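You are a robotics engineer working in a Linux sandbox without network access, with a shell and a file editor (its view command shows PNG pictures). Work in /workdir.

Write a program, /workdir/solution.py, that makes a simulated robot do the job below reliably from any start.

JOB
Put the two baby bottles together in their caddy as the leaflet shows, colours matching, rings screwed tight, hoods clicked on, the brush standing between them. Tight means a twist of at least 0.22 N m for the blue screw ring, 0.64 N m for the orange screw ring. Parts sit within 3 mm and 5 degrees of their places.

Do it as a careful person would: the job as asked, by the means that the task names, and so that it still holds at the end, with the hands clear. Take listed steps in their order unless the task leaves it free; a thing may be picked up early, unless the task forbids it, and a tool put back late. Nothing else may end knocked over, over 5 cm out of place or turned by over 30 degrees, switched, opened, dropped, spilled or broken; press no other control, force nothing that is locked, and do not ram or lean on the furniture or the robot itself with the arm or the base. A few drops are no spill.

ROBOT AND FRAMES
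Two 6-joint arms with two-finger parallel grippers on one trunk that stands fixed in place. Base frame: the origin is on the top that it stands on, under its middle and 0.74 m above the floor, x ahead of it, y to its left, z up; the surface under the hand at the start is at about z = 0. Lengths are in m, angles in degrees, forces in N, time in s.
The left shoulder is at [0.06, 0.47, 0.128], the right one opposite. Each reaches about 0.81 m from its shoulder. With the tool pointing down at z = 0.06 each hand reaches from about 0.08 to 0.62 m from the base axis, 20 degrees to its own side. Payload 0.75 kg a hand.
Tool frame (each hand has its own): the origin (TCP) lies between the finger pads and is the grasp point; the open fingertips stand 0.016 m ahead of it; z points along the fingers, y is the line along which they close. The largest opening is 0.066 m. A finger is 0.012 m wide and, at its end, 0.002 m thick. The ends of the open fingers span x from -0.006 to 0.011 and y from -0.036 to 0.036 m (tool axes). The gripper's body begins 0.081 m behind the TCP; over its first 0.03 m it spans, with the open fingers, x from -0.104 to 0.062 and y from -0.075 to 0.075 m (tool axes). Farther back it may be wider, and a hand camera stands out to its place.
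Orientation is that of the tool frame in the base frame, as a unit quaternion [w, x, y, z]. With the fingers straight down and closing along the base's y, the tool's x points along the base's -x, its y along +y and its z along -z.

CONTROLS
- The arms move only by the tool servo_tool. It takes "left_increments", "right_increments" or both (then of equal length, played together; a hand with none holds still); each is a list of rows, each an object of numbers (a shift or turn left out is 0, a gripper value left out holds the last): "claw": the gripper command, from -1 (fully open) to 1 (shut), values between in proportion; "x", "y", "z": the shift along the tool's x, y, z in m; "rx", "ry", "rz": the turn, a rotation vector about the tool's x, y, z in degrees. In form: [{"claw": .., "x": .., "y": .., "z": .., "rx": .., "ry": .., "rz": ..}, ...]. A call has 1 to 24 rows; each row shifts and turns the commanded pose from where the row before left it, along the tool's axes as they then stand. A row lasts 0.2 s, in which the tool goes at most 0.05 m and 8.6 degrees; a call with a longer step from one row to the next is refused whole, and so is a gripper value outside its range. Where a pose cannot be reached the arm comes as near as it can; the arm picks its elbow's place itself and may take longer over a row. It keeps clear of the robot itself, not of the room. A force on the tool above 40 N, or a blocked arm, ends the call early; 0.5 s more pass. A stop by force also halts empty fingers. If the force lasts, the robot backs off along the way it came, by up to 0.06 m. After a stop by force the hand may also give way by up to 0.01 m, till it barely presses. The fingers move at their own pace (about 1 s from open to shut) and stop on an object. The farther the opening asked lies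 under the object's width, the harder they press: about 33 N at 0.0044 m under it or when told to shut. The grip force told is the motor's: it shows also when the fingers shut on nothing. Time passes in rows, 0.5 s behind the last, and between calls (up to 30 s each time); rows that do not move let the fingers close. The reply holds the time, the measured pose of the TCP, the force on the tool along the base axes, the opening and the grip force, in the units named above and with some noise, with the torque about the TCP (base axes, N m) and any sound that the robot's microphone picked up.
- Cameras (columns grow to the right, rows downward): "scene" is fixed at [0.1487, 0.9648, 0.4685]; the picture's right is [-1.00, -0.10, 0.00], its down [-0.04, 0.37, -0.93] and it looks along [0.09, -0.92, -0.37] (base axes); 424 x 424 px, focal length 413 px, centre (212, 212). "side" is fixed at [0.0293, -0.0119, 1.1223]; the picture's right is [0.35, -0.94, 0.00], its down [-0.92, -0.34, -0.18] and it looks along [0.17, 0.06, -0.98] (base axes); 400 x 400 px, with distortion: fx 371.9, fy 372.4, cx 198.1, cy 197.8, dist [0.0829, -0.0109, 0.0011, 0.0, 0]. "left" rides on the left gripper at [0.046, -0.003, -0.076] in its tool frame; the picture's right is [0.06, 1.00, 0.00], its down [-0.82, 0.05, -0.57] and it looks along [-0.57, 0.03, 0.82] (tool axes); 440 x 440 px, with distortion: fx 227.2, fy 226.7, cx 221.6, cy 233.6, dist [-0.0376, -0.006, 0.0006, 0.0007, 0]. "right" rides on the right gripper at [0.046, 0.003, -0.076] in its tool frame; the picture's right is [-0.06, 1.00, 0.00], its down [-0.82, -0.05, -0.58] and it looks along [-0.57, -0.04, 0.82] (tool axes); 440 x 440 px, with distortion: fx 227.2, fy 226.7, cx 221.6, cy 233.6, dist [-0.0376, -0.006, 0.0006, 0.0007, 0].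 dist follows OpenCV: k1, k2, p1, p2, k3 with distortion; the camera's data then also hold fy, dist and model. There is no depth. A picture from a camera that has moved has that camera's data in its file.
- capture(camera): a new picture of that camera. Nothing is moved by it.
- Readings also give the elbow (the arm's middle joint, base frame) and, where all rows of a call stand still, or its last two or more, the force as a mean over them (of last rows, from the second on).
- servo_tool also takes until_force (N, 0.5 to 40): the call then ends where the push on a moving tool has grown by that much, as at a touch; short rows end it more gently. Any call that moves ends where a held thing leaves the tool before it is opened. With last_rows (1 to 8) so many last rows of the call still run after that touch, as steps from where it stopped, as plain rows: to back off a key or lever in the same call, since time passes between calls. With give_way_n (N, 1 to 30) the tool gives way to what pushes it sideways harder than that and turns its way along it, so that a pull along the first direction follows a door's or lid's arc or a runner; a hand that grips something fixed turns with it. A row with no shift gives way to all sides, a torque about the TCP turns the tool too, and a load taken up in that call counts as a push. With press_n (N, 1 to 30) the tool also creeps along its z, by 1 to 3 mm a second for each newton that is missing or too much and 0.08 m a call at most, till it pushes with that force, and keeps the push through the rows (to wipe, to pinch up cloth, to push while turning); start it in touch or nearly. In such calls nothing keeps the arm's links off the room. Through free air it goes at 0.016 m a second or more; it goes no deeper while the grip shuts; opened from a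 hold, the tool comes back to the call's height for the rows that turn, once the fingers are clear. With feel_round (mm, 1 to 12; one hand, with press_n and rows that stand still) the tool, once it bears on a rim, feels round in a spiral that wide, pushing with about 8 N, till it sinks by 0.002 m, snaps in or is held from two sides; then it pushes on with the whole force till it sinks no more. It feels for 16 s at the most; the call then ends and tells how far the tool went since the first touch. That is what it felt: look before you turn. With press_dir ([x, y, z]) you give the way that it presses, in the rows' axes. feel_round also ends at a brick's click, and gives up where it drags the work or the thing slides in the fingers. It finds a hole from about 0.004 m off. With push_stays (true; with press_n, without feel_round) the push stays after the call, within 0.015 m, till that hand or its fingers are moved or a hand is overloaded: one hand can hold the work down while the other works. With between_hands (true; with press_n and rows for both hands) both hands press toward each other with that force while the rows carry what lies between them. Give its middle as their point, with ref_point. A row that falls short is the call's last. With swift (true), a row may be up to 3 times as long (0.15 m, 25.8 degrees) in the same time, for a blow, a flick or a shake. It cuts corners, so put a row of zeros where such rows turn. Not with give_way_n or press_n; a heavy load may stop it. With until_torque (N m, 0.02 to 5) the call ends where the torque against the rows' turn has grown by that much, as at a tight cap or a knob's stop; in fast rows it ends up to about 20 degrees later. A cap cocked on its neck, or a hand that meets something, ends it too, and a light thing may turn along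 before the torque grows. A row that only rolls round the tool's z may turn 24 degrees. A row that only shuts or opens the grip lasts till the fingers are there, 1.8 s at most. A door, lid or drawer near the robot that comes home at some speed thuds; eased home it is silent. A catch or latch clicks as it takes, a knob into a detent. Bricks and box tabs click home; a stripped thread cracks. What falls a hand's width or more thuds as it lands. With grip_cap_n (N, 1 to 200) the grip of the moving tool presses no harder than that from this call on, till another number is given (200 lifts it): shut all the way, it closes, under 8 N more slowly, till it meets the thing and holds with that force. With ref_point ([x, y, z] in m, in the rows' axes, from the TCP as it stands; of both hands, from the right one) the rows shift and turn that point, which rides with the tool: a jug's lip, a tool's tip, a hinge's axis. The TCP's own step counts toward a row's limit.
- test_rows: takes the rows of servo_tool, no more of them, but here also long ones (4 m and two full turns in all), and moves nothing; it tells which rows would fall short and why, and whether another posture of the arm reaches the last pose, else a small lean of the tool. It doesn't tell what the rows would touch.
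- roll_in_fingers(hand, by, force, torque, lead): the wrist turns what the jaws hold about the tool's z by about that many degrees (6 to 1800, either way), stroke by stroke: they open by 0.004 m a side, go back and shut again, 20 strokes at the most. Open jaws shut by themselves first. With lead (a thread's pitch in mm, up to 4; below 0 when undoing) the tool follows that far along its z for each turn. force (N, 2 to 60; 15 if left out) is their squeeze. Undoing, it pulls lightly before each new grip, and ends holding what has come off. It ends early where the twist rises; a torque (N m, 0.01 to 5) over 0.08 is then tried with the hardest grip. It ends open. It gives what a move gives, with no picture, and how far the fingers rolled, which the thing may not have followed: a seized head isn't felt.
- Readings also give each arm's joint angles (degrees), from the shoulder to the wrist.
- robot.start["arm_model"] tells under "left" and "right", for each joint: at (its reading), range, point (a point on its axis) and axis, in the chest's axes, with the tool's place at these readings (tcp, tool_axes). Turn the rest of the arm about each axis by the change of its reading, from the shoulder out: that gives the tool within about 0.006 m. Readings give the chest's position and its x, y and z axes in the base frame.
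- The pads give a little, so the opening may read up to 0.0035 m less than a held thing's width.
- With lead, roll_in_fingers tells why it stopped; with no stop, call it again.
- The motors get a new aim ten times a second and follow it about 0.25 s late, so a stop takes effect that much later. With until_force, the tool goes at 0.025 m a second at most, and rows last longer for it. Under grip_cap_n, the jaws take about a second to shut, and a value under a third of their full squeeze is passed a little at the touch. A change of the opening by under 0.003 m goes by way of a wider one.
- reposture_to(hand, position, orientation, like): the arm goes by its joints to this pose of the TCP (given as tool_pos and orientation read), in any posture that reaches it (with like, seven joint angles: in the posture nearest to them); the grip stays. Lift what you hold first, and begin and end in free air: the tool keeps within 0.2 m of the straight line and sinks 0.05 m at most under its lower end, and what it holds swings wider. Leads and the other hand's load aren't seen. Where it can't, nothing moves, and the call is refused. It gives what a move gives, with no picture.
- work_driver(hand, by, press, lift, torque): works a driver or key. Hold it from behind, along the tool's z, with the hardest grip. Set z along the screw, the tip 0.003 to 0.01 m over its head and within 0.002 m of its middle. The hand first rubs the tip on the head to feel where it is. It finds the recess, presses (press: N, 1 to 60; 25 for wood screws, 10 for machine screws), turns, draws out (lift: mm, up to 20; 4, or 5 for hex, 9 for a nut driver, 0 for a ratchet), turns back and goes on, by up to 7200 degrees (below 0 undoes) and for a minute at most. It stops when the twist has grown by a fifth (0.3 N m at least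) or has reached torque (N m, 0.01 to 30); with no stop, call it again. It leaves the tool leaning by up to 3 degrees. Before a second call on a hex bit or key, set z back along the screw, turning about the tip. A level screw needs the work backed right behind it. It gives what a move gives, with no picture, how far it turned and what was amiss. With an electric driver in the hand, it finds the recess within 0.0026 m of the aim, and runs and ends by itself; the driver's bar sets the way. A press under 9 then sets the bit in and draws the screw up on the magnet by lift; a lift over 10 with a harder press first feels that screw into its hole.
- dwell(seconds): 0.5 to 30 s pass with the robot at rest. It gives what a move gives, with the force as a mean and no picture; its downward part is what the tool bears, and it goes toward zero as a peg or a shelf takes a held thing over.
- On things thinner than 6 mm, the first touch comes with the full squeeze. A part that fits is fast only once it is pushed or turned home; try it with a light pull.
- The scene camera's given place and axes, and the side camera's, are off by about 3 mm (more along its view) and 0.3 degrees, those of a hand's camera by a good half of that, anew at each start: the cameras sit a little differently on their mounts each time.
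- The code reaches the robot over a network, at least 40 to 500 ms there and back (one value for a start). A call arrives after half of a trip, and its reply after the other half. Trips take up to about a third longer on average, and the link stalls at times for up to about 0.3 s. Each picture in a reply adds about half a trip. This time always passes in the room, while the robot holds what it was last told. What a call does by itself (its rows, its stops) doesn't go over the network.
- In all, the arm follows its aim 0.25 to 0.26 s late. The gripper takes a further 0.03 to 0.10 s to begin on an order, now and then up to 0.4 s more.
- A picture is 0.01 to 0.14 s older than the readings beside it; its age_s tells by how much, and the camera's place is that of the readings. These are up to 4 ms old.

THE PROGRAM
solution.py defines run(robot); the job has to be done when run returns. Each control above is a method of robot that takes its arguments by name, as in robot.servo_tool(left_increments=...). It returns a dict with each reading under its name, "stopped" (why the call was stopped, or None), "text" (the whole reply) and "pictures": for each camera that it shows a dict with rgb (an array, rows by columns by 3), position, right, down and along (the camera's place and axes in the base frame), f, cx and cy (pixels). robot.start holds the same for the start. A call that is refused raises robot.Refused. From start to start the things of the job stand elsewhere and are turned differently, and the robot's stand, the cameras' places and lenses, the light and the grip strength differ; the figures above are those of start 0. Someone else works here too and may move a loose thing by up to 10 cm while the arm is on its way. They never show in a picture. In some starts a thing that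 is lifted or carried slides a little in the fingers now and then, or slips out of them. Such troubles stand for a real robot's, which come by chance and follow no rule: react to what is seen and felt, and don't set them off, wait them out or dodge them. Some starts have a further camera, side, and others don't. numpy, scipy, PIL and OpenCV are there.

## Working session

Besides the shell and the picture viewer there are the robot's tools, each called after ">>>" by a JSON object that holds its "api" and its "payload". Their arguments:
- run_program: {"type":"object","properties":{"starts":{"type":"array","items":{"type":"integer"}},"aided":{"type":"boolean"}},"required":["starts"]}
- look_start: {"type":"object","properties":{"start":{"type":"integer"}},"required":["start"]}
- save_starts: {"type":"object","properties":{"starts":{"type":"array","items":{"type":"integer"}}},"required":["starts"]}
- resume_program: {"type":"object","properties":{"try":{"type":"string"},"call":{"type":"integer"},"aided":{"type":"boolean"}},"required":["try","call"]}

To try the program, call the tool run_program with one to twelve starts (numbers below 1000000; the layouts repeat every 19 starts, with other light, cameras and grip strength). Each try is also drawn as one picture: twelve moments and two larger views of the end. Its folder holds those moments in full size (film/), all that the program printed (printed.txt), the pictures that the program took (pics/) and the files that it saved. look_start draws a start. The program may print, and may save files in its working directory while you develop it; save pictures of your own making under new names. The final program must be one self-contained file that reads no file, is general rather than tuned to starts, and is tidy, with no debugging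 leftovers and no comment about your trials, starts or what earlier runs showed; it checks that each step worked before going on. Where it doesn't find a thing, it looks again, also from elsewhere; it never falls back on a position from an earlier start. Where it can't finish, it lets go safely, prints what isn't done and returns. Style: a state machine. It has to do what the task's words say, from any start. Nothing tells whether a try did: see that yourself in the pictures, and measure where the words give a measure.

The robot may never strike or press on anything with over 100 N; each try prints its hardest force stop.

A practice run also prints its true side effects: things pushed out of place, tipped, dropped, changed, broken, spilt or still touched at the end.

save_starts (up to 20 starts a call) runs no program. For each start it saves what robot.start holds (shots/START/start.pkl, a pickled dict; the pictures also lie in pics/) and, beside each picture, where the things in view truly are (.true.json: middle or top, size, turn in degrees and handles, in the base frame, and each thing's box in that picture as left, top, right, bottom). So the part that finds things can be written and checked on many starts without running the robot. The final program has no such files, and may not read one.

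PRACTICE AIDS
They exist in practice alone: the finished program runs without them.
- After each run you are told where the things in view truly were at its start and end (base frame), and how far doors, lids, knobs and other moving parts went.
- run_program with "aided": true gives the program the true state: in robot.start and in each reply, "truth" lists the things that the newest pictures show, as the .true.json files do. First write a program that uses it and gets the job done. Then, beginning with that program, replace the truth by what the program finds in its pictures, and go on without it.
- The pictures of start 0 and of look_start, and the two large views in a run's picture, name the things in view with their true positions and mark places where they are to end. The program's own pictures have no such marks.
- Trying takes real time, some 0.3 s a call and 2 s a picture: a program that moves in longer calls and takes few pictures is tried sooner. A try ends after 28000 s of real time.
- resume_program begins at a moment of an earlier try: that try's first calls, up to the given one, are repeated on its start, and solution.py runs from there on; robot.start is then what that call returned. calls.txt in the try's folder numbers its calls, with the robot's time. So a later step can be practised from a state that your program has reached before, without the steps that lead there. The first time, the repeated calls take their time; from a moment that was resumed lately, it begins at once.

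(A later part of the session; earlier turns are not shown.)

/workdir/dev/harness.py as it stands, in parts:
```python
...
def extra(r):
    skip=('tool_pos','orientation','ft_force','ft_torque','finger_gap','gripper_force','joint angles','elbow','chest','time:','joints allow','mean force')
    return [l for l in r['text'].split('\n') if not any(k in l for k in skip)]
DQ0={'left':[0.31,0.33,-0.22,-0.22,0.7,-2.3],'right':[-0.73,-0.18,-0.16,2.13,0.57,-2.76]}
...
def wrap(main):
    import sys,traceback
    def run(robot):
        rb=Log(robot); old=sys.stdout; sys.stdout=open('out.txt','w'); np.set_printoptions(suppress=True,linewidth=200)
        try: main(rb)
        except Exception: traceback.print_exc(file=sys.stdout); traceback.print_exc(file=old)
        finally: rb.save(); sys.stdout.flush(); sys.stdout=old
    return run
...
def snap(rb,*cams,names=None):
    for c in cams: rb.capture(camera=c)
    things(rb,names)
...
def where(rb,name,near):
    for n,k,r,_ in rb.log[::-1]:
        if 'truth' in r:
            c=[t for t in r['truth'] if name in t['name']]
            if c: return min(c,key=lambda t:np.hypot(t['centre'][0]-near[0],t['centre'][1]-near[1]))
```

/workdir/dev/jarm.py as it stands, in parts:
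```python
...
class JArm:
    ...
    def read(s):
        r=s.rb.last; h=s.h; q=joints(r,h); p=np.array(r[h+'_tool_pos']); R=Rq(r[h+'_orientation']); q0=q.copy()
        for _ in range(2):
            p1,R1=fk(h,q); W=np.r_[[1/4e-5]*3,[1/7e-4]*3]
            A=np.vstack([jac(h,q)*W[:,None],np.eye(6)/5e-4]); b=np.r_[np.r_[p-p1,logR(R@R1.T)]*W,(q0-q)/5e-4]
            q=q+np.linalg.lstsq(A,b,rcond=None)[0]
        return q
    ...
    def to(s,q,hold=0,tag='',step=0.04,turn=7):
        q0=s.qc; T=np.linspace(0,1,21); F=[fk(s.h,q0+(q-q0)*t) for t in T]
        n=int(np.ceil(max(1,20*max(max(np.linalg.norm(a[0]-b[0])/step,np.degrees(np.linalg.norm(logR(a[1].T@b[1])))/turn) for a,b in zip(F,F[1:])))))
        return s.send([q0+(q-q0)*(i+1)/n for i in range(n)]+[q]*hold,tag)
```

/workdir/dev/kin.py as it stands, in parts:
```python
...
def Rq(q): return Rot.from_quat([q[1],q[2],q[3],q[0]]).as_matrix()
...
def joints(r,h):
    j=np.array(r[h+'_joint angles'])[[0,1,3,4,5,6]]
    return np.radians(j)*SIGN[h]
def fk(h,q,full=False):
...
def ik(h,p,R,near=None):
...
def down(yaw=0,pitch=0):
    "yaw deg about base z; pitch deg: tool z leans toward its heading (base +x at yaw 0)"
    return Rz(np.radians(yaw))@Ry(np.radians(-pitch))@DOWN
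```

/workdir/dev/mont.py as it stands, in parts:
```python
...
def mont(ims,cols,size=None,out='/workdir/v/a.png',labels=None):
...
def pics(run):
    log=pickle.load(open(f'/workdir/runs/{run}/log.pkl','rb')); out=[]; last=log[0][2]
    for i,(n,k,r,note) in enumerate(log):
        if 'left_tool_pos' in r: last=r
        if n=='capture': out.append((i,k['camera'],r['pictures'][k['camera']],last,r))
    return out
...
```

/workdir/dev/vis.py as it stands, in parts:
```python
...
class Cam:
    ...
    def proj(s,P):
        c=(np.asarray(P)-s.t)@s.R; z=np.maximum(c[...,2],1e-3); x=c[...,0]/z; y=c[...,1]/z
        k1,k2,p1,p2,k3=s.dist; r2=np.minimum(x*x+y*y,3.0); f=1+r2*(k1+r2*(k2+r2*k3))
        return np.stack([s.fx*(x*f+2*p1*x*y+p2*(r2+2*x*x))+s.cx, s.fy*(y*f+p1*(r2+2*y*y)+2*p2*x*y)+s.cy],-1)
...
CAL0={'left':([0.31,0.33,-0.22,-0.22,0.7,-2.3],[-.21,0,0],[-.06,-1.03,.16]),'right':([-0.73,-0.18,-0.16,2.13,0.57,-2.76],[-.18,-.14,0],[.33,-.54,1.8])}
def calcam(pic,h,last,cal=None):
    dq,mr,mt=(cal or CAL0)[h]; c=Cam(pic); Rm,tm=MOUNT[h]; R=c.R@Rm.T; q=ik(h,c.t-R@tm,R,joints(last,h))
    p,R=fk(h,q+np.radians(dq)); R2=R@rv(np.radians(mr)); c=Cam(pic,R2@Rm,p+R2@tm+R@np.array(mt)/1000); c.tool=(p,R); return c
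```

View /workdir/v/a.png

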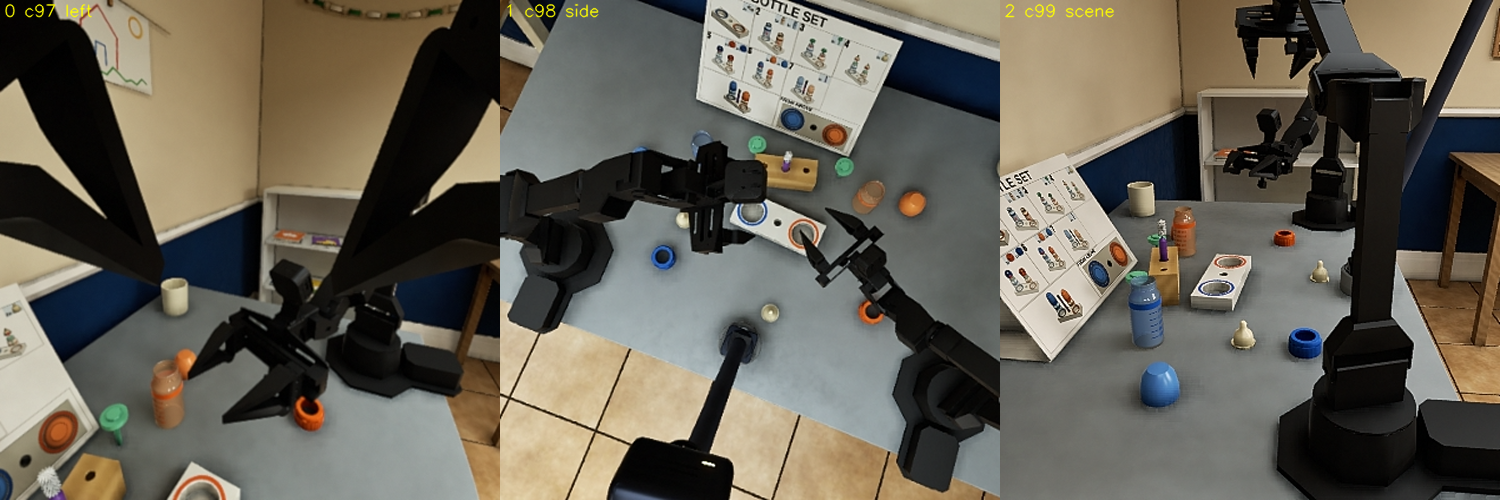

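```bash
cd /workdir; cat > solution.py <<'EOF'
import sys; sys.path.insert(0,'/workdir/dev')
from jarm import *
def quat(R): x=Rot.from_matrix(R).as_quat(); return [float(x[3]),*map(float,x[:3])]
def main(rb):
    L,R=[JArm(rb,h) for h in ['left','right']]
    q=ik('left',np.array([.25,.16,.43]),down(-70,-3)); p,M=fk('left',q)
    r=rb.reposture_to(hand='left',position=p.tolist(),orientation=quat(M)); print(r['text']); L.qc=q; print(np.degrees(L.read()-q))
    R.to(ik('right',np.array([.3,-.1,.27]),down(57,20)))
    q=ik('right',np.array([.42,0,.26]),down(15,90),np.radians([60,0,100,-90,50,90])); print(np.degrees(q)); R.to(q)
    rb.capture(camera='side')
    for claw,rolls in((-1,range(-165,166,22)),(0,range(165,-166,-33))):
        rb.servo_tool(right_increments=[{'claw':claw}])
        for a in rolls:
            q=R.qc.copy(); q[5]=np.radians(a); R.to(q,hold=1); rb.capture(camera='left')
run=wrap(main)
EOF
```

```text
(no output)
```

>>> {"api": "run_program", "payload": {"starts": [0], "aided": true}}

```text
start 0: the program ran to its end; ended at 0 s after 0 calls; force stops 0; side effects: none; picture: runs/019_start0/film.png
truly, at the start (base frame, m): bottle caddy middle [0.302, 0.014, 0.015], turned -94.0 degrees; blue feeding bottle middle [0.402, 0.244, 0.059], turned -108.0 degrees; green vent tube middle [0.456, 0.125, 0.038], turned 84.0 degrees; bottle teat middle [0.234, 0.235, 0.022], turned -96.0 degrees; orange feeding bottle middle [0.428, -0.167, 0.059], turned 155.0 degrees; green vent tube middle [0.476, -0.089, 0.038], turned -93.0 degrees; bottle teat middle [0.092, -0.043, 0.022], turned -161.0 degrees; teat brush middle [0.423, 0.041, 0.082], turned -76.0 degrees; blue screw ring middle [0.127, 0.245, 0.014], turned 82.0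 degrees; blue bottle hood middle [0.341, 0.386, 0.025], turned -40.0 degrees; orange screw ring middle [0.179, -0.265, 0.014], turned -74.0 degrees; orange bottle hood middle [0.465, -0.278, 0.025], turned 5.0 degrees; drip stand middle [0.423, 0.041, 0.035], turned -76.0 degrees; leaflet middle [0.632, 0.112, 0.133], turned -92.0 degrees
truly, at the end (base frame, m): bottle caddy middle [0.302, 0.014, 0.015], turned -94.0 degrees; blue feeding bottle middle [0.402, 0.244, 0.059], turned -108.0 degrees; green vent tube middle [0.456, 0.125, 0.038], turned 84.0 degrees; bottle teat middle [0.234, 0.235, 0.022], turned -96.0 degrees; orange feeding bottle middle [0.428, -0.167, 0.059], turned 155.0 degrees; green vent tube middle [0.476, -0.089, 0.038], turned -93.0 degrees; bottle teat middle [0.092, -0.043, 0.022], turned -161.0 degrees; teat brush middle [0.423, 0.041, 0.082], turned -76.0 degrees; blue screw ring middle [0.127, 0.245, 0.014], turned 82.0 degrees; blue bottle hood middle [0.341, 0.386, 0.025], turned -40.0 degrees; orange screw ring middle [0.179, -0.265, 0.014], turned -74.0 degrees; orange bottle hood middle [0.465, -0.278, 0.025], turned 5.0 degrees; drip stand middle [0.423, 0.041, 0.035], turned -76.0 degrees; leaflet middle [0.632, 0.112, 0.133], turned -92.0 degrees
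Traceback (most recent call last):
  File "/workdir/dev/harness.py", line 112, in run
    try: main(rb)
         ~~~~^^^^
  File "solution.py", line 6, in main
    q=ik('left',np.array([.25,.16,.43]),down(-70,-3)); p,M=fk('left',q)
                                                           ~~^^^^^^^^^^
  File "/workdir/dev/kin.py", line 18, in fk
    R0=Rz(q[0]); s=SH[h]
          ~^^^
TypeError: 'NoneType' object is not subscriptable
```

```bash
cd /workdir; grep -v "   T\|^right_\|chest" runs/019_start0/out.txt | cut -c1-220; python dev/mont.py 019_start0 "[0,1,3,5,7,9,11,20]" 4 440
```

```text
Traceback (most recent call last):
  File "/workdir/dev/harness.py", line 112, in run
    try: main(rb)
         ~~~~^^^^
  File "solution.py", line 6, in main
    q=ik('left',np.array([.25,.16,.43]),down(-70,-3)); p,M=fk('left',q)
                                                           ~~^^^^^^^^^^
  File "/workdir/dev/kin.py", line 18, in fk
    R0=Rz(q[0]); s=SH[h]
          ~^^^
TypeError: 'NoneType' object is not subscriptableTraceback (most recent call last):
  File "/workdir/dev/mont.py", line 21, in <module>
    mont([P[i][2]['rgb'][::-1,::-1] if P[i][1] in('left','right') else P[i][2]['rgb'] for i in idx],cols,size,labels=[f'{i} c{P[i][0]} {P[i][1]}' for i in idx])
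                                       ~^^^
IndexError: list index out of range
```

```bash
cd /workdir; sed -i 's/\[.25,.16,.43\]/[.25,.2,.41]/' solution.py; cd dev; python -c "
from kin import *
print(np.degrees(ik('left',np.array([.25,.2,.41]),down(-70,-3))))"
```

```text
[-55.32552461  10.88824702  37.74474075   1.06081451 134.26441562
  15.39569164]
```

```bash
cd /workdir; sed -i 's/\[.25,.2,.41\]/[.26,.2,.42]/; s/down(-70,-3)/down(-68,10)/' solution.py; cd dev; python -c "
from kin import *
print(np.degrees(ik('left',np.array([.26,.2,.42]),down(-68,10))))"
```

```text
[-51.8225963    2.32564745  48.00118524  -3.20323331 120.02277066
  14.34024248]
```

>>> {"api": "run_program", "payload": {"starts": [0], "aided": true}}

```text
start 0: the program ran to its end; ended at 71 s after 61 calls; force stops 0; side effects: none; picture: runs/020_start0/film.png
truly, at the start (base frame, m): bottle caddy middle [0.302, 0.014, 0.015], turned -94.0 degrees; blue feeding bottle middle [0.402, 0.244, 0.059], turned -108.0 degrees; green vent tube middle [0.456, 0.125, 0.038], turned 84.0 degrees; bottle teat middle [0.234, 0.235, 0.022], turned -96.0 degrees; orange feeding bottle middle [0.428, -0.167, 0.059], turned 155.0 degrees; green vent tube middle [0.476, -0.089, 0.038], turned -93.0 degrees; bottle teat middle [0.092, -0.043, 0.022], turned -161.0 degrees; teat brush middle [0.423, 0.041, 0.082], turned -76.0 degrees; blue screw ring middle [0.127, 0.245, 0.014], turned 82.0 degrees; blue bottle hood middle [0.341, 0.386, 0.025], turned -40.0 degrees; orange screw ring middle [0.179, -0.265, 0.014], turned -74.0 degrees; orange bottle hood middle [0.465, -0.278, 0.025], turned 5.0 degrees; drip stand middle [0.423, 0.041, 0.035], turned -76.0 degrees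; leaflet middle [0.632, 0.112, 0.133], turned -92.0 degrees
truly, at the end (base frame, m): bottle caddy middle [0.302, 0.014, 0.015], turned -94.0 degrees; blue feeding bottle middle [0.402, 0.244, 0.059], turned -108.0 degrees; green vent tube middle [0.456, 0.125, 0.038], turned 84.0 degrees; bottle teat middle [0.234, 0.235, 0.022], turned -96.0 degrees; orange feeding bottle middle [0.428, -0.167, 0.059], turned 155.0 degrees; green vent tube middle [0.476, -0.089, 0.038], turned -93.0 degrees; bottle teat middle [0.092, -0.043, 0.022], turned -161.0 degrees; teat brush middle [0.423, 0.041, 0.082], turned -76.0 degrees; blue screw ring middle [0.127, 0.245, 0.014], turned 82.0 degrees; blue bottle hood middle [0.341, 0.386, 0.025], turned -40.0 degrees; orange screw ring middle [0.179, -0.265, 0.014], turned -74.0 degrees; orange bottle hood middle [0.465, -0.278, 0.025], turned 5.0 degrees; drip stand middle [0.423, 0.041, 0.035], turned -76.0 degrees; leaflet middle [0.632, 0.112, 0.133], turned -92.0 degrees
```

```bash
cd /workdir; grep -v "   T\|^right_\|chest" runs/020_start0/out.txt | cut -c1-220; python dev/mont.py 020_start0 "[0,1,3,5,7,9,11,20]" 4 440
```

```text
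time: 1.5
left_tool_pos: [0.2619, 0.1997, 0.414]
left_orientation: [0.065, 0.551, 0.831, -0.045]
left_ft_force: [-1.9, 1.8, -4.7]
left_ft_torque: [0.01, -0.01, 0.06]
left_finger_gap: 0.0659
left_gripper_force: 0.1
left_joint angles: [51.7, 2.4, 0.0, 49.3, 3.0, 119.7, -13.8]
left_elbow: [0.1044, 0.4111, 0.4247]
[ 0.12079984  0.05880039  1.26284148  0.21257254 -0.36177775 -0.56837533]
[  68.23487047   23.6634202    89.66370424 -106.4811351    56.65965429  118.2935528 ]
```

View /workdir/v/a.png

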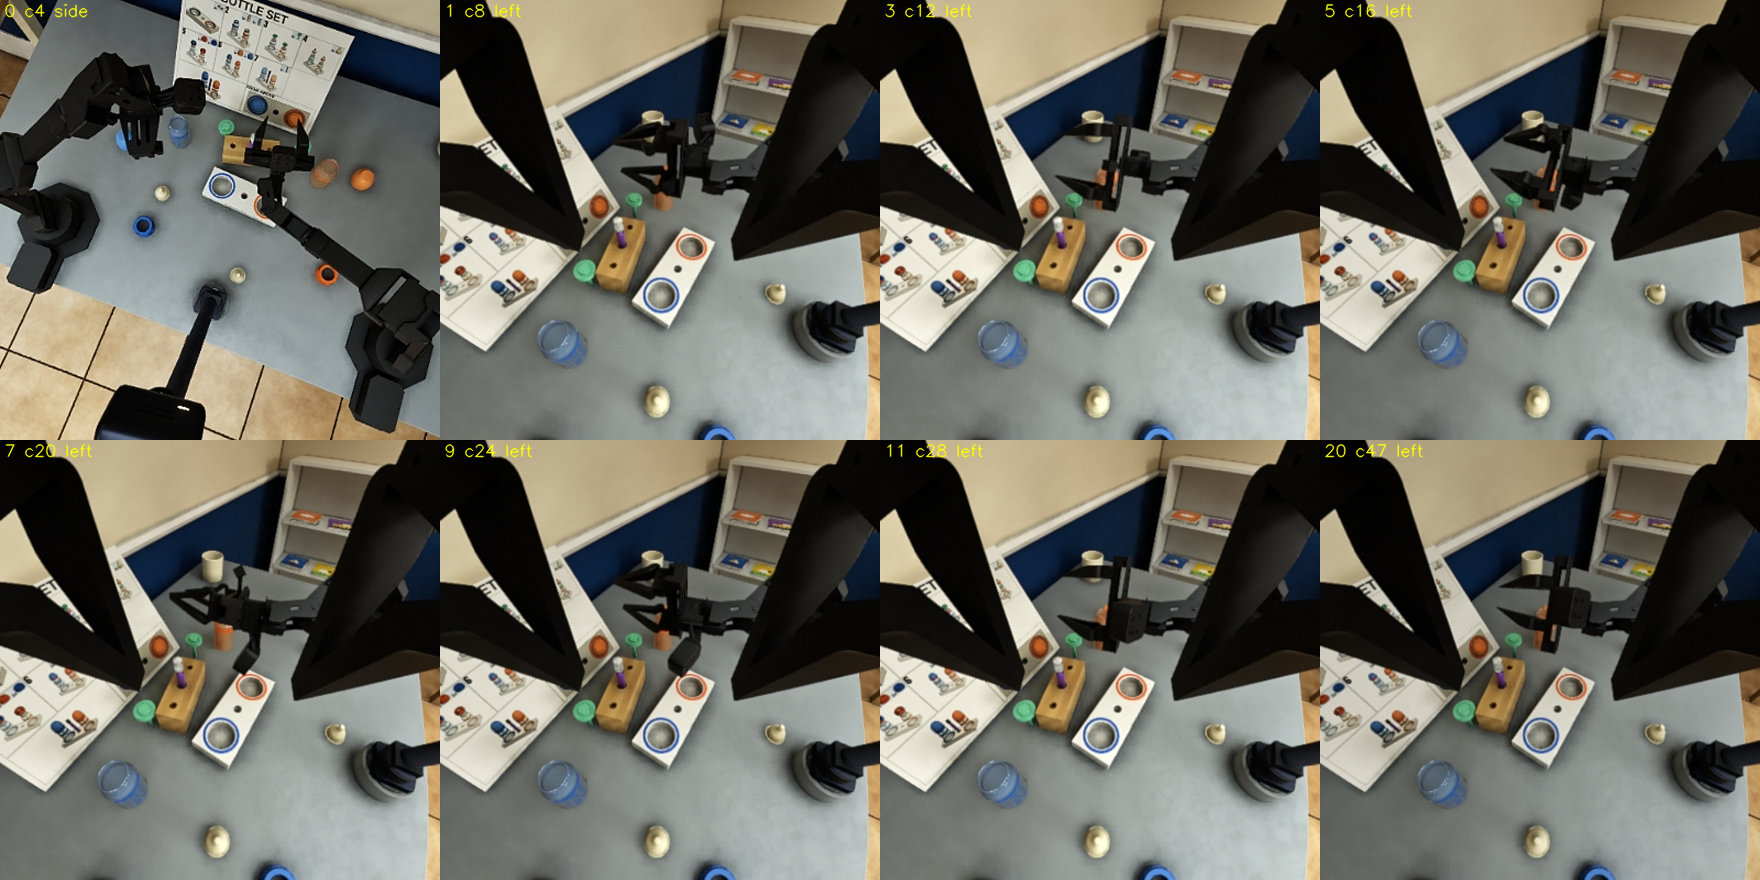

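```bash
cd /workdir/dev; cat > t10.py <<'EOF'
from vis import *; from mont import *
P=pics('020_start0')[1:]
g=np.stack(np.meshgrid(np.arange(-.12,.0801,.002),np.arange(-.09,.0901,.002),np.arange(-.24,.031,.002),indexing='ij'),-1)
out=[]
for sel in(P[:16],P[16:]):
    miss=np.zeros(g.shape[:3],int)
    for i,h,pic,last,r in sel:
        c=calcam(pic,'left',last); q=ik('right',np.array(last['right_tool_pos']),Rq(last['right_orientation']),joints(last,'right'))
        p,R=fk('right',q+np.radians(CAL0['right'][0])); im=pic['rgb'].astype(int)
        dark=((im.max(2)<75)&(im[...,2]-im[...,0]<22)).astype(np.uint8); dark=cv2.dilate(dark,np.ones((2,2)))>0
        uv=np.clip(np.round(c.proj(g@R.T+p)).astype(int),0,439); miss+=~dark[uv[...,1],uv[...,0]]
    V=miss<=1
    for ax,name in((1,'x(v) z(h)'),(0,'y(v) z(h)')):
        im=np.repeat(np.repeat((255-np.clip(V.sum(ax)*40,0,200)).astype(np.uint8),6,0),6,1); im=np.dstack([im]*3); im=np.ascontiguousarray(im)
        v0=-.12 if ax==1 else -.09
        for z in np.arange(-.24,.03,.02): x=int((z+.24)/.002*6+3); cv2.line(im,(x,0),(x,999),(255,150,150),1); cv2.putText(im,'%d'%round(z*1000),(x,12),0,.4,(255,0,0))
        for v in np.arange(-.12,.1,.02): y=int((v-v0)/.002*6+3); cv2.line(im,(0,y),(999,y),(255,150,150),1); cv2.putText(im,'%d'%round(v*1000),(0,y),0,.4,(0,0,255))
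        out.append(np.pad(im,((0,610-im.shape[0]),(0,0),(0,0))))
    if sel[0][0]==P[0][0]:
        for z in range(-200,20,10):
            k=int((z+240)/2); s=V[:,:,k]
            if s.any(): X=g[:,:,k,0][s];Y=g[:,:,k,1][s]; print(z,'x',round(X.min()*1000),round(X.max()*1000),'y',round(Y.min()*1000),round(Y.max()*1000))
mont(out,2)
EOF
python t10.py
```

```text
-200 x -32 46 y -48 50
-190 x -22 22 y -22 22
-180 x -22 22 y -22 22
-170 x -22 24 y -22 24
-160 x -22 22 y -22 22
-150 x -18 18 y -18 18
-140 x -18 18 y -18 18
-130 x -82 20 y -28 32
-120 x -110 14 y -28 28
-110 x -114 14 y -30 28
-100 x -120 16 y -28 32
-90 x -40 50 y -76 78
-80 x -26 62 y -76 78
-70 x -22 56 y -74 74
-60 x -22 26 y -68 66
-50 x -30 30 y -68 68
-40 x -28 28 y -60 60
-30 x -24 24 y -56 58
-20 x -20 20 y -56 56
-10 x -14 16 y -52 52
0 x -10 14 y -46 48
10 x -6 10 y -40 42
```

View /workdir/v/a.png

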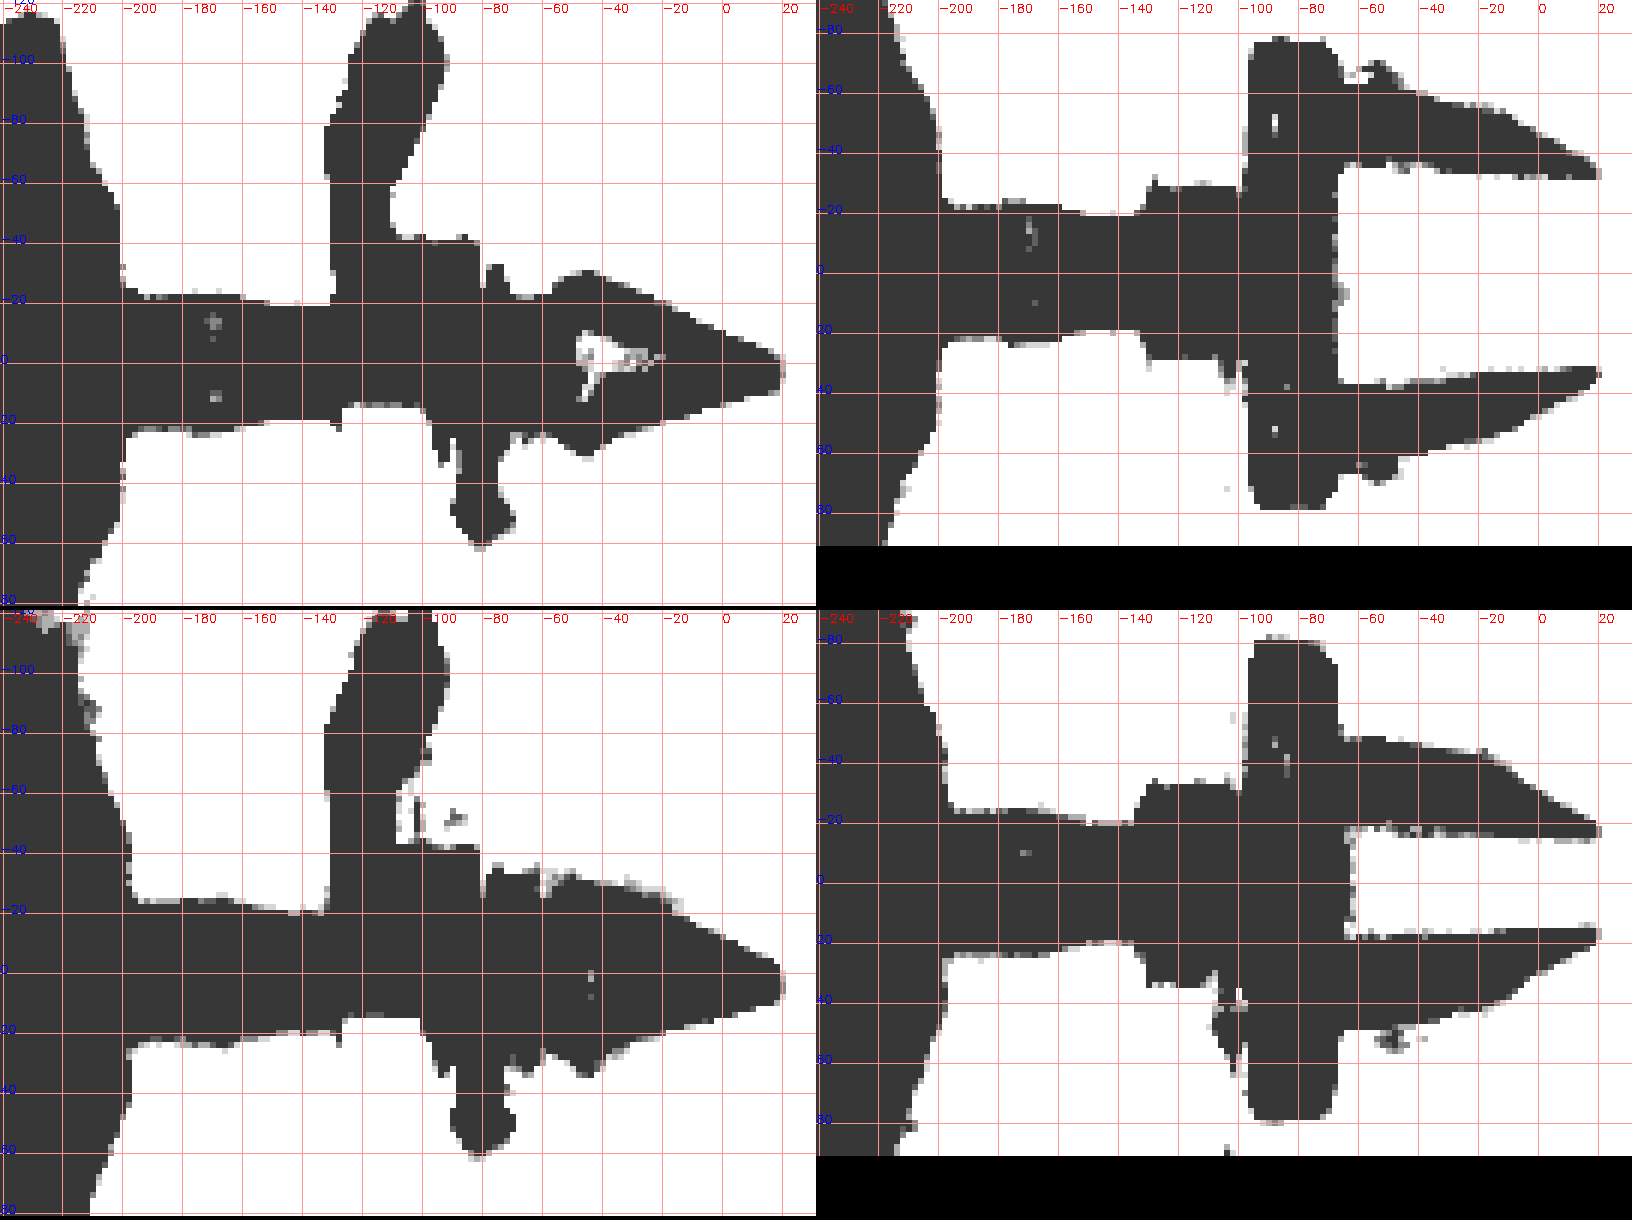

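```bash
cd /workdir/dev; python - <<'EOF'
import pickle
from mont import *
S=[1,2,3,4,5,6,7,8,9,10,11,12,13,14,15,16,17,18,19,20,25,26,1001,1002]
ims=[pickle.load(open(f'/workdir/shots/{s}/start.pkl','rb'))['pictures']['side']['rgb'] for s in S]
ims=[cv2.resize(i,(330,330),interpolation=cv2.INTER_AREA) for i in ims]
mont(ims,6,labels=S)
EOF
```

```text
(no output)
```

View /workdir/v/a.png

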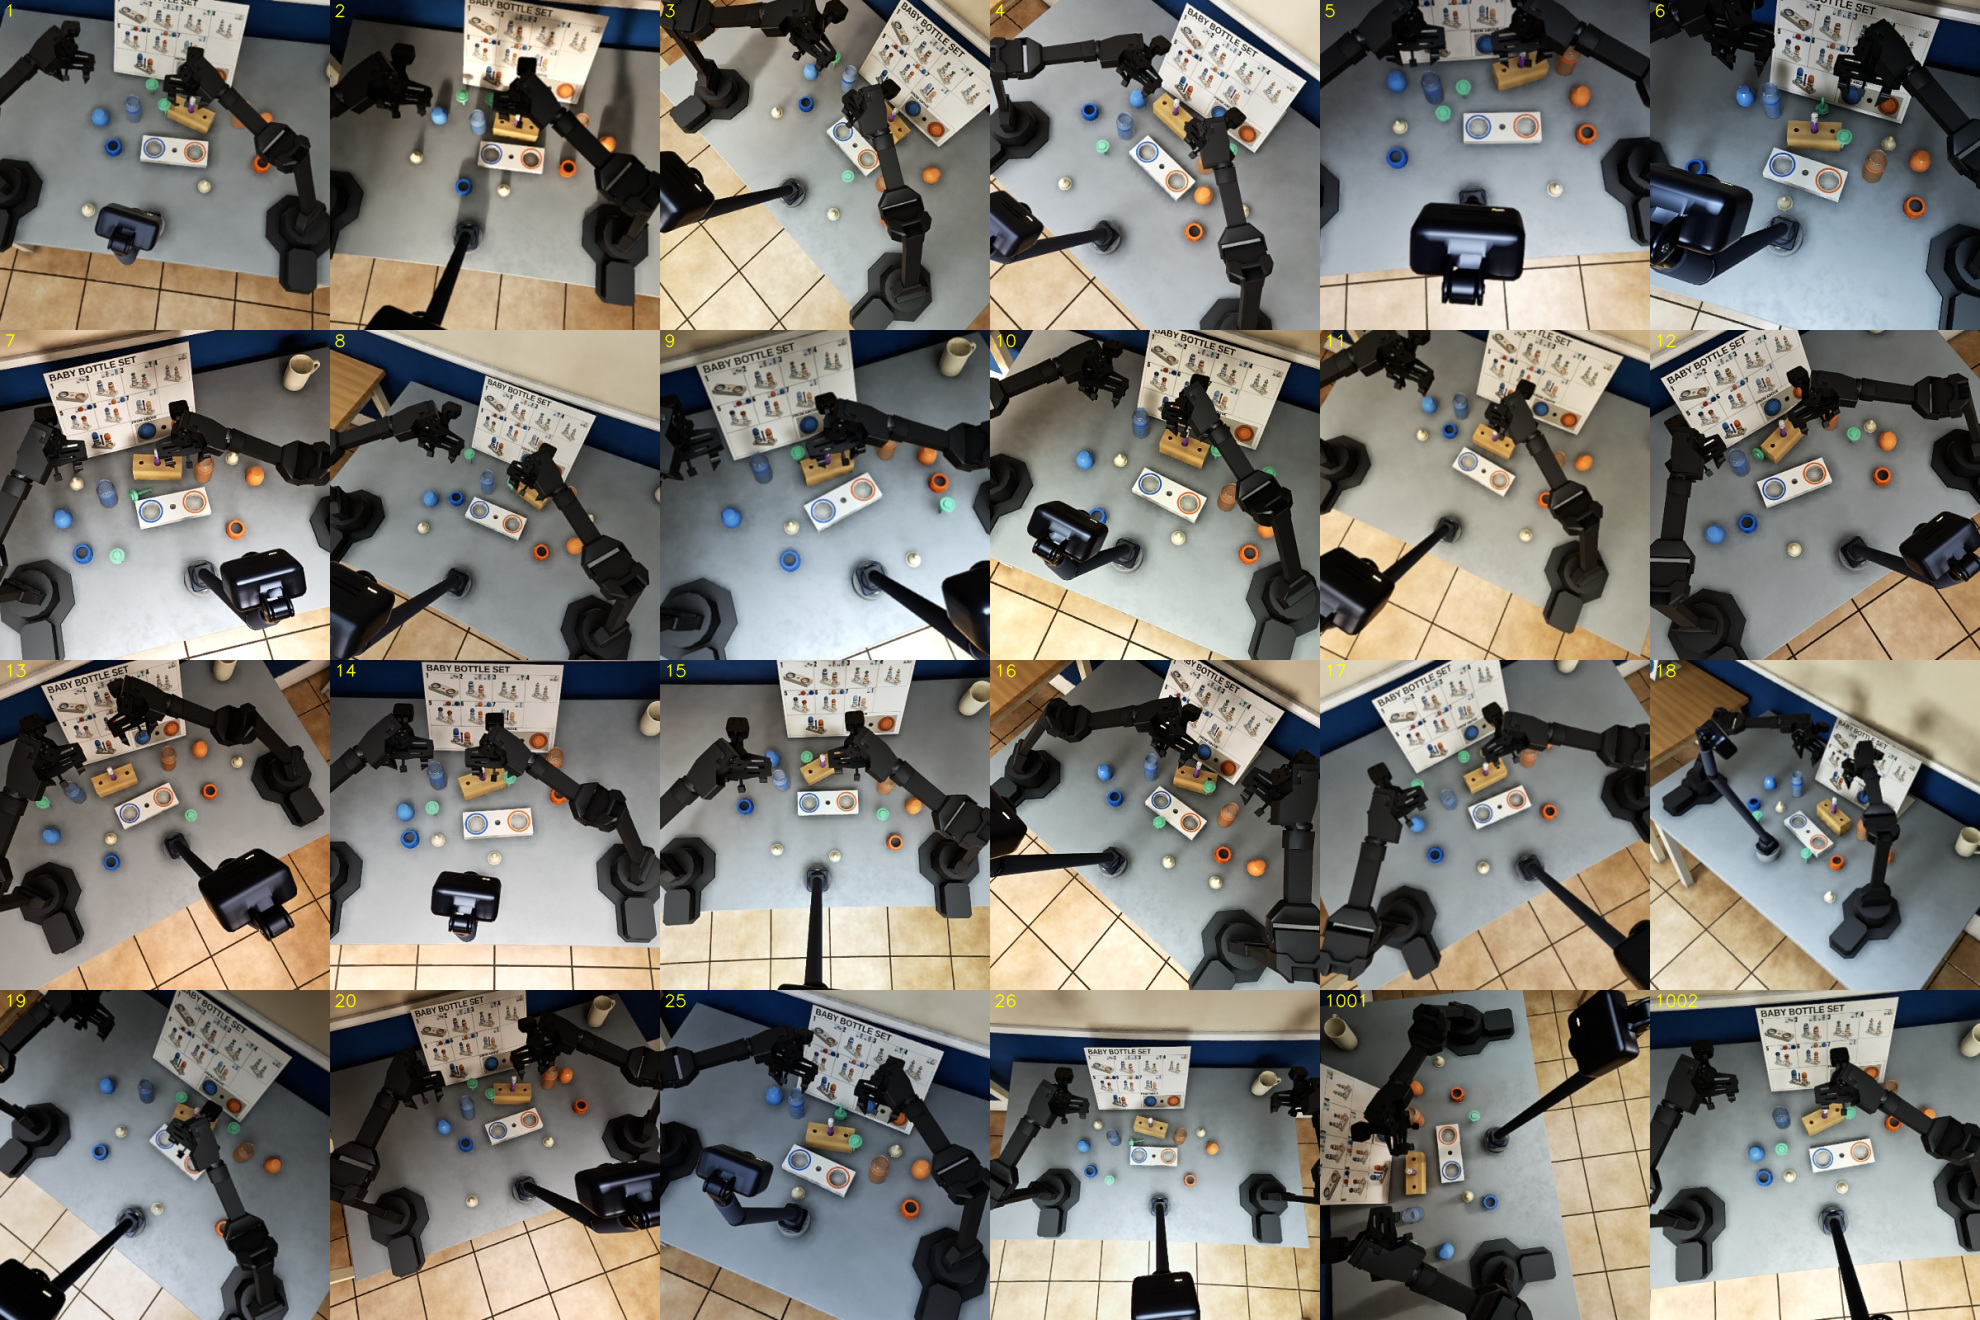

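```bash
mkdir -p /workdir/src; cd /workdir/src; cat > a_head.py <<'EOF'
"""Assembles two baby bottles in their caddy: bottles, vent tubes, teats, rings, hoods, brush.

The hand cameras find the caddy, which also calibrates both arms, and then the parts. A state
machine fetches one part after the other, checks the grip, places the part and checks its seat.
Lengths are in metres and angles in radians unless a name says otherwise.
"""
import itertools

import cv2
import numpy as np
from scipy.optimize import least_squares
from scipy.spatial.transform import Rotation

DEG = np.pi / 180
UP = np.array([0.0, 0.0, 1.0])
SIDES = ("left", "right")


class Trouble(Exception):
    """A step did not work; the state machine decides what follows."""


def norm(v):
    return np.linalg.norm(v, axis=-1)


def unit(v):
    return v / np.maximum(norm(v), 1e-12)[..., None]


def turn(vector):
    return cv2.Rodrigues(np.asarray(vector, float))[0]


def turn_of(matrix):
    return Rotation.from_matrix(matrix).as_rotvec()


def about_y(a):
    c, s = np.cos(a), np.sin(a)
    return np.array([[c, 0, s], [0, 1, 0], [-s, 0, c]])


def about_z(a):
    c, s = np.cos(a), np.sin(a)
    return np.array([[c, -s, 0], [s, c, 0], [0, 0, 1]])


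def flat(angle):
    return np.array([np.cos(angle), np.sin(angle), 0.0])


def wrap(angle):
    return (angle + np.pi) % (2 * np.pi) - np.pi


def angle_between(a, b):
    return float(np.arccos(np.clip(a @ b, -1, 1)))


def aligning(a, b):
    """The smallest turn that takes direction a to direction b."""
    axis = np.cross(a, b)
    if norm(axis) < 1e-9:
        return np.eye(3) if a @ b > 0 else turn(np.pi * unit(np.cross(a, [0.6, 0.8, 0.1])))
    return turn(unit(axis) * angle_between(a, b))


def facing(heading, pitch=0.0):
    """Tool axes: fingers down, then leaned by pitch toward the heading; they close across it."""
    return about_z(heading) @ about_y(-pitch) @ np.diag([-1.0, 1.0, -1.0])


EOF
cat > b_arm.py <<'EOF'
# ---------------------------------------------------------------------------------------- arms

SHOULDER = {"left": np.array([0.06, 0.47, 0.1279]), "right": np.array([0.06, -0.47, 0.1279])}
JOINT_SIGN = {"left": np.array([-1.0, 1, 1, -1, 1, -1]), "right": np.ones(6)}
UPPER_ARM, UPPER_ARM_BEND, FOREARM, HAND = 0.30585, 11.22 * DEG, 0.3, 0.1998
JOINT_LOW = np.array([-170, -100, 16, -170, -100, -170]) * DEG
JOINT_HIGH = np.array([170, 68, 172, 170, 123, 170]) * DEG
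FRICTION_BAND = np.array([0.22, 0.55, 0.42, 0.06, 0.06, 0.2]) * DEG
AIM_SCATTER = 0.14 * DEG
FULL_GAP = 0.066


def links(side, q):
    """Elbow, wrist, TCP, tool axes and the six joint axes."""
    waist = about_z(q[0])
    elbow = SHOULDER[side] + waist @ about_y(q[1] + UPPER_ARM_BEND)[:, 2] * UPPER_ARM
    fore = waist @ about_y(q[1] + q[2])
    wrist = elbow + fore[:, 2] * FOREARM
    hand = fore @ about_z(q[3]) @ about_y(q[4])
    axes = np.array([UP, waist[:, 1], waist[:, 1], fore[:, 2], hand[:, 1], hand[:, 2]])
    return elbow, wrist, wrist + hand[:, 2] * HAND, hand @ about_z(q[5]), axes


def tool_pose(side, q):
    return links(side, q)[2:4]


def jacobian(side, q):
    elbow, wrist, tcp, _, axes = links(side, q)
    pivots = np.array([SHOULDER[side], SHOULDER[side], elbow, wrist, wrist, wrist])
    return np.vstack([np.cross(axes, tcp - pivots).T, axes.T])


def postures(side, p, R):
    """The joint angles, within their limits, that put the tool at p, R."""
    w = p - R[:, 2] * HAND - SHOULDER[side]
    reach = np.hypot(w[0], w[1])
    c = (reach ** 2 + w[2] ** 2 - UPPER_ARM ** 2 - FOREARM ** 2) / (2 * UPPER_ARM * FOREARM)
    if abs(c) > 1:
        return []
    bend = np.arccos(c)
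    lean = np.arctan2(reach, w[2]) - np.arctan2(FOREARM * np.sin(bend), UPPER_ARM + FOREARM * np.cos(bend))
    arm = [np.arctan2(w[1], w[0]), lean - UPPER_ARM_BEND, bend + UPPER_ARM_BEND]
    M = (about_z(arm[0]) @ about_y(lean + bend)).T @ R
    roll, pitch = np.arctan2(M[1, 2], M[0, 2]), np.arccos(np.clip(M[2, 2], -1, 1))
    spin = np.arctan2(M[2, 1], -M[2, 0])
    both = np.array([arm + [roll, pitch, spin], arm + [wrap(roll + np.pi), -pitch, wrap(spin + np.pi)]])
    return [q for q in both if (q > JOINT_LOW).all() and (q < JOINT_HIGH).all()]


def nearest_posture(side, p, R, near):
    return min(postures(side, p, R), key=lambda q: np.abs(q - near).sum(), default=None)


def straight_path(side, q, p, R, step=0.02):
    """Postures along the straight way from q to the pose p, R, or None where it breaks off."""
    p0, R0 = tool_pose(side, q)
    swing = turn_of(R0.T @ R)
    count = max(1, int(np.ceil(max(norm(p - p0) / step, norm(swing) / (6 * DEG)))))
    path = []
    for t in np.arange(1, count + 1) / count:
        following = nearest_posture(side, p0 + (p - p0) * t, R0 @ turn(swing * t), q)
        if following is None or np.abs(following - q).max() > 30 * DEG:
            return None
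        q = following
        path.append(q)
    return path


class Arm:
    """One arm. Postures are true ones: the reading plus the calibrated offset of each joint."""

    def __init__(self, link, side):
        self.link, self.side = link, side
        self.offset = np.zeros(6)
        self.sag = np.zeros(6)
        self.aim = self.joints_read()
        self.opening = FULL_GAP

    def reading(self, name):
        return self.link.state[f"{self.side}_{name}"]

    def joints_read(self):
        """The joint readings, refined by the finer reading of the tool's pose."""
        coarse = np.array(self.reading("joint angles"))[[0, 1, 3, 4, 5, 6]] * DEG * JOINT_SIGN[self.side]
        R = Rotation.from_quat(np.roll(self.reading("orientation"), -1)).as_matrix()
        p0, R0 = tool_pose(self.side, coarse)
        weight = np.repeat([12.0, 0.7], 3)
        A = np.vstack([jacobian(self.side, coarse) * weight[:, None], np.eye(6)])
        b = np.r_[np.r_[self.reading("tool_pos") - p0, turn_of(R @ R0.T)] * weight, np.zeros(6)]
        return coarse + np.linalg.lstsq(A, b, rcond=None)[0]

    @property
    def q(self):
        return self.joints_read() + self.offset

    @property
    def pose(self):
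        return tool_pose(self.side, self.q)

    @property
    def gap(self):
        return self.reading("finger_gap")

    @property
    def force(self):
        return np.array(self.link.state.get(f"{self.side}_mean force", self.reading("ft_force")))

    def rows_to(self, aims, step):
        """Rows that take the commanded posture through the aims, none of them too long."""
        rows = []
        for aim in aims:
            start, count = self.aim, 1
            while True:
                poses = [tool_pose(self.side, start + (aim - start) * i / count) for i in range(count + 1)]
                part = np.array([np.r_[A.T @ (b - a), turn_of(A.T @ B) / DEG] for (a, A), (b, B) in zip(poses, poses[1:])])
                excess = max(norm(part[:, :3]).max() / step, norm(part[:, 3:]).max() / 8.4)
                if excess <= 1:
                    break
                count = max(count + 1, int(count * excess))
            rows += [dict(zip(("x", "y", "z", "rx", "ry", "rz"), map(float, row))) for row in part]
            self.aim = aim
        return rows

    def send(self, rows, **options):
        """Plays the rows and returns why they stopped early, or None."""
        for i in range(0, len(rows), 24):
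            stopped = self.link.servo(self.side, rows[i:i + 24], **options)
            if stopped:
                return stopped
        return None

    def follow(self, path, step=0.035, rest=2, **options):
        """Moves through the postures, leading each joint that moves by its friction band."""
        q, lead, aims = self.q, np.zeros(6), []
        start = q
        for following in path:
            moved = np.abs(following - q) > 0.04 * DEG
            lead = np.where(moved, np.sign(following - q), lead)
            q = np.where(moved, following, q)
            aims.append(following - self.offset + self.sag + lead * FRICTION_BAND)
        stopped = self.send(self.rows_to(aims, step) + [{}] * rest, **options)
        if not stopped and rest >= 2:
            surprise = np.clip(path[-1] - self.q, -0.8 * DEG, 0.8 * DEG)
            self.sag += surprise * np.abs(lead) * np.where(np.abs(path[-1] - start) > 3 * DEG, 0.7, 0.35)
        return stopped

    def slide(self, p, R=None, step=0.02, **options):
        """Moves the tool along a straight line."""
        path = straight_path(self.side, self.q, p, self.pose[1] if R is None else R, step)
        if path is None:
            raise Trouble(f"the {self.side} arm cannot follow a straight line here")
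        return self.follow(path, step=step + 0.015, **options)

    def settle(self, p, R, across=0.0007, along=0.0015, point=np.zeros(3), tries=6):
        """Trims the pose until a point of the tool is where it would be with the tool at p, R.

        The big joints move only where the wrist cannot do it, since each move of theirs scatters.
        """
        weight = 1 / np.array([across, across, along, 1.2 * DEG, 1.2 * DEG, 1.5 * DEG])
        for _ in range(tries):
            q = self.q
            p0, R0 = tool_pose(self.side, q)
            error = np.r_[p + R @ point - p0 - R0 @ point, turn_of(R @ R0.T)] * weight
            if max(norm(error[:2]), abs(error[2]), norm(error[3:])) < 1:
                return True
            J = jacobian(self.side, q)
            J[:3] += np.cross(J[3:].T, R0 @ point).T
            J *= weight[:, None]
            choices = []
            for big in itertools.product((False, True), repeat=3):
                free = np.array(big + (True,) * 3)
                A = np.vstack([J[:, free], np.eye(free.sum()) / (10 * DEG)])
                change = np.zeros(6)
                change[free] = np.linalg.lstsq(A, np.r_[error, np.zeros(free.sum())], rcond=None)[0]
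                cost = np.sum((error - J @ change) ** 2) + 0.15 * np.sum((J[:, free] * AIM_SCATTER) ** 2)
                choices.append((cost, change))
            if self.follow([q + min(choices, key=lambda c: c[0])[1]]):
                break
        return False

    def relax(self):
        """Commands the posture that the arm has, so that it stops pushing."""
        self.follow([self.q], rest=1)

    def set_gap(self, gap, force=200):
        self.opening = gap
        return self.send([{"claw": float(np.clip(1 - 2 * gap / FULL_GAP, -1, 1))}], grip_cap_n=force)

    def reposture(self, q):
        """Goes by the joints to a posture, which also makes the commanded pose known exactly."""
        aim = q - self.offset
        p, R = tool_pose(self.side, aim)
        self.link.call("reposture_to", hand=self.side, position=p.tolist(),
                       orientation=np.roll(Rotation.from_matrix(R).as_quat(), 1).tolist(),
                       like=np.insert(aim * JOINT_SIGN[self.side] / DEG, 2, 0).tolist())
        self.aim = aim


class Link:
    """The connection to the robot, with its latest readings."""

    def __init__(self, robot):
        self.robot, self.state = robot, robot.start
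        self.arms = {side: Arm(self, side) for side in SIDES}

    def call(self, name, **arguments):
        try:
            reply = getattr(self.robot, name)(**arguments)
        except self.robot.Refused as refusal:
            raise Trouble(f"the robot refused {name}: {refusal}") from refusal
        if "left_tool_pos" in reply:
            self.state = reply
        return reply

    def servo(self, side, rows, **options):
        reply = self.call("servo_tool", **{f"{side}_increments": rows}, **options)
        if "commanded pose is now the measured" in reply["text"]:
            self.arms[side].aim = self.arms[side].joints_read()
        return reply["stopped"]


EOF
cat > /workdir/dev/build.sh <<'EOF'
#!/bin/sh
cat /workdir/src/[a-z]_*.py > /workdir/dev/core.py
EOF
chmod +x /workdir/dev/build.sh; /workdir/dev/build.sh
cat > /workdir/dev/xh.py <<'EOF'
"experiment helpers on top of core"
from core import *
from harness import Log, wrap as hwrap, things, snap, where, DQ0, extra
def show(a,tag=''):
    p,R=a.pose; r=a.link.state
    print(tag,a.side,'p',np.round(p*1000,1),'z',np.round(R[:,2],3),'yaw %.0f'%np.degrees(np.arctan2(-R[0,1],R[1,1])),'F',np.round(a.force,1),'T',a.reading('ft_torque'),'gap',a.gap,extra(r) or '')
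def setup(rb):
    k=Link(rb)
    for s in SIDES: k.arms[s].offset=np.radians(DQ0[s])
    return k,k.arms['left'],k.arms['right']
def D(yaw,pitch=0): return facing(yaw*DEG,pitch*DEG)
def V(*a): return np.array(a,float)
def jgo(a,p,R,near=None):
    q=nearest_posture(a.side,np.array(p,float),R,a.q if near is None else near); q0=a.q
    return a.follow([q0+(q-q0)*t for t in (.5,.9,1)])
def st(a,p,R,**k):
    n=len(a.link.robot.log); e0=(a.pose[0]-p)*1000; ok=a.settle(np.array(p,float),R,**k)
    print('settle',a.side,ok,len(a.link.robot.log)-n,'calls',e0.round(1),'->',((a.pose[0]-p)*1000).round(1),(turn_of(a.pose[1]@R.T)/DEG).round(1),'sag',(a.sag/DEG).round(2))
def over(a,xy,z,R,safe=0.21):
    p,R0=a.pose; a.slide(V(p[0],p[1],max(safe,p[2])),rest=0); jgo(a,V(*xy,safe),R)
    if abs(z-safe)>1e-3: a.slide(V(*xy,z),R,step=.03)
    st(a,V(*xy,z),R,along=.004)
EOF
cd /workdir; cat > solution.py <<'EOF'
import sys; sys.path.insert(0,'/workdir/dev')
from xh import *
OW=(0.2973,-0.0538); BW=(0.3067,0.0818)
N=['orange f','orange s','caddy']
def main(rb):
    k,L,R=setup(rb)
    R.send([{'z':-0.004}]); R.set_gap(.066); R.aim=R.joints_read(); R.slide(V(*OW,.21)); R.reposture(R.q); jgo(R,[.27,-.2,.24],D(50,20)); L.reposture(L.q)
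    H=D(-35,90); P=V(*OW,0.073)-H[:,2]*.004
    jgo(L,P-H[:,2]*.07+[0,0,.1],H); print(np.degrees(L.q)); L.slide(P-H[:,2]*0.06,H); st(L,P-H[:,2]*0.06,H); snap(rb,'left',names=N); L.slide(P); st(L,P,H); L.set_gap(0); show(L,'hold'); snap(rb,'left','right',names=N)
    z=0.137; over(R,OW,.205,D(60),safe=.22); R.slide(V(*OW,z+.02)); st(R,V(*OW,z+.02),D(60))
    done=False
    for n in range(4):
        q=R.q; q[5]=-150*DEG; R.follow([q]); M=R.pose[1]; M=aligning(M[:,2],-UP)@M; R.slide(V(*OW,z)); st(R,V(*OW,z),M,across=.001); R.set_gap(0); show(R,'grip'); snap(rb,'left',names=N)
        for i in range(6):
            s=R.send(R.rows_to([R.aim+[0,0,0,0,0,50*DEG]],.03),until_torque=0.2); show(R,'turn'); show(L,'    ')
            if s: done=True; break
        snap(rb,'left',names=N)
        if done: break
        R.relax(); R.set_gap(.066); z-=.002
    for i in range(16):
        R.send(R.rows_to([R.aim+[0,0,0,0,0,3*DEG]],.03)+[{},{}]); show(R,'tight'); show(L,'    '); print('   lag',np.degrees(R.aim-R.joints_read()).round(1))
        if i%3==2: snap(rb,'left',names=N)
        if R.reading('ft_torque')[2]>1.0: break
    snap(rb,'left',names=N)
run=hwrap(main)
EOF
```

```text
(no output)
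```

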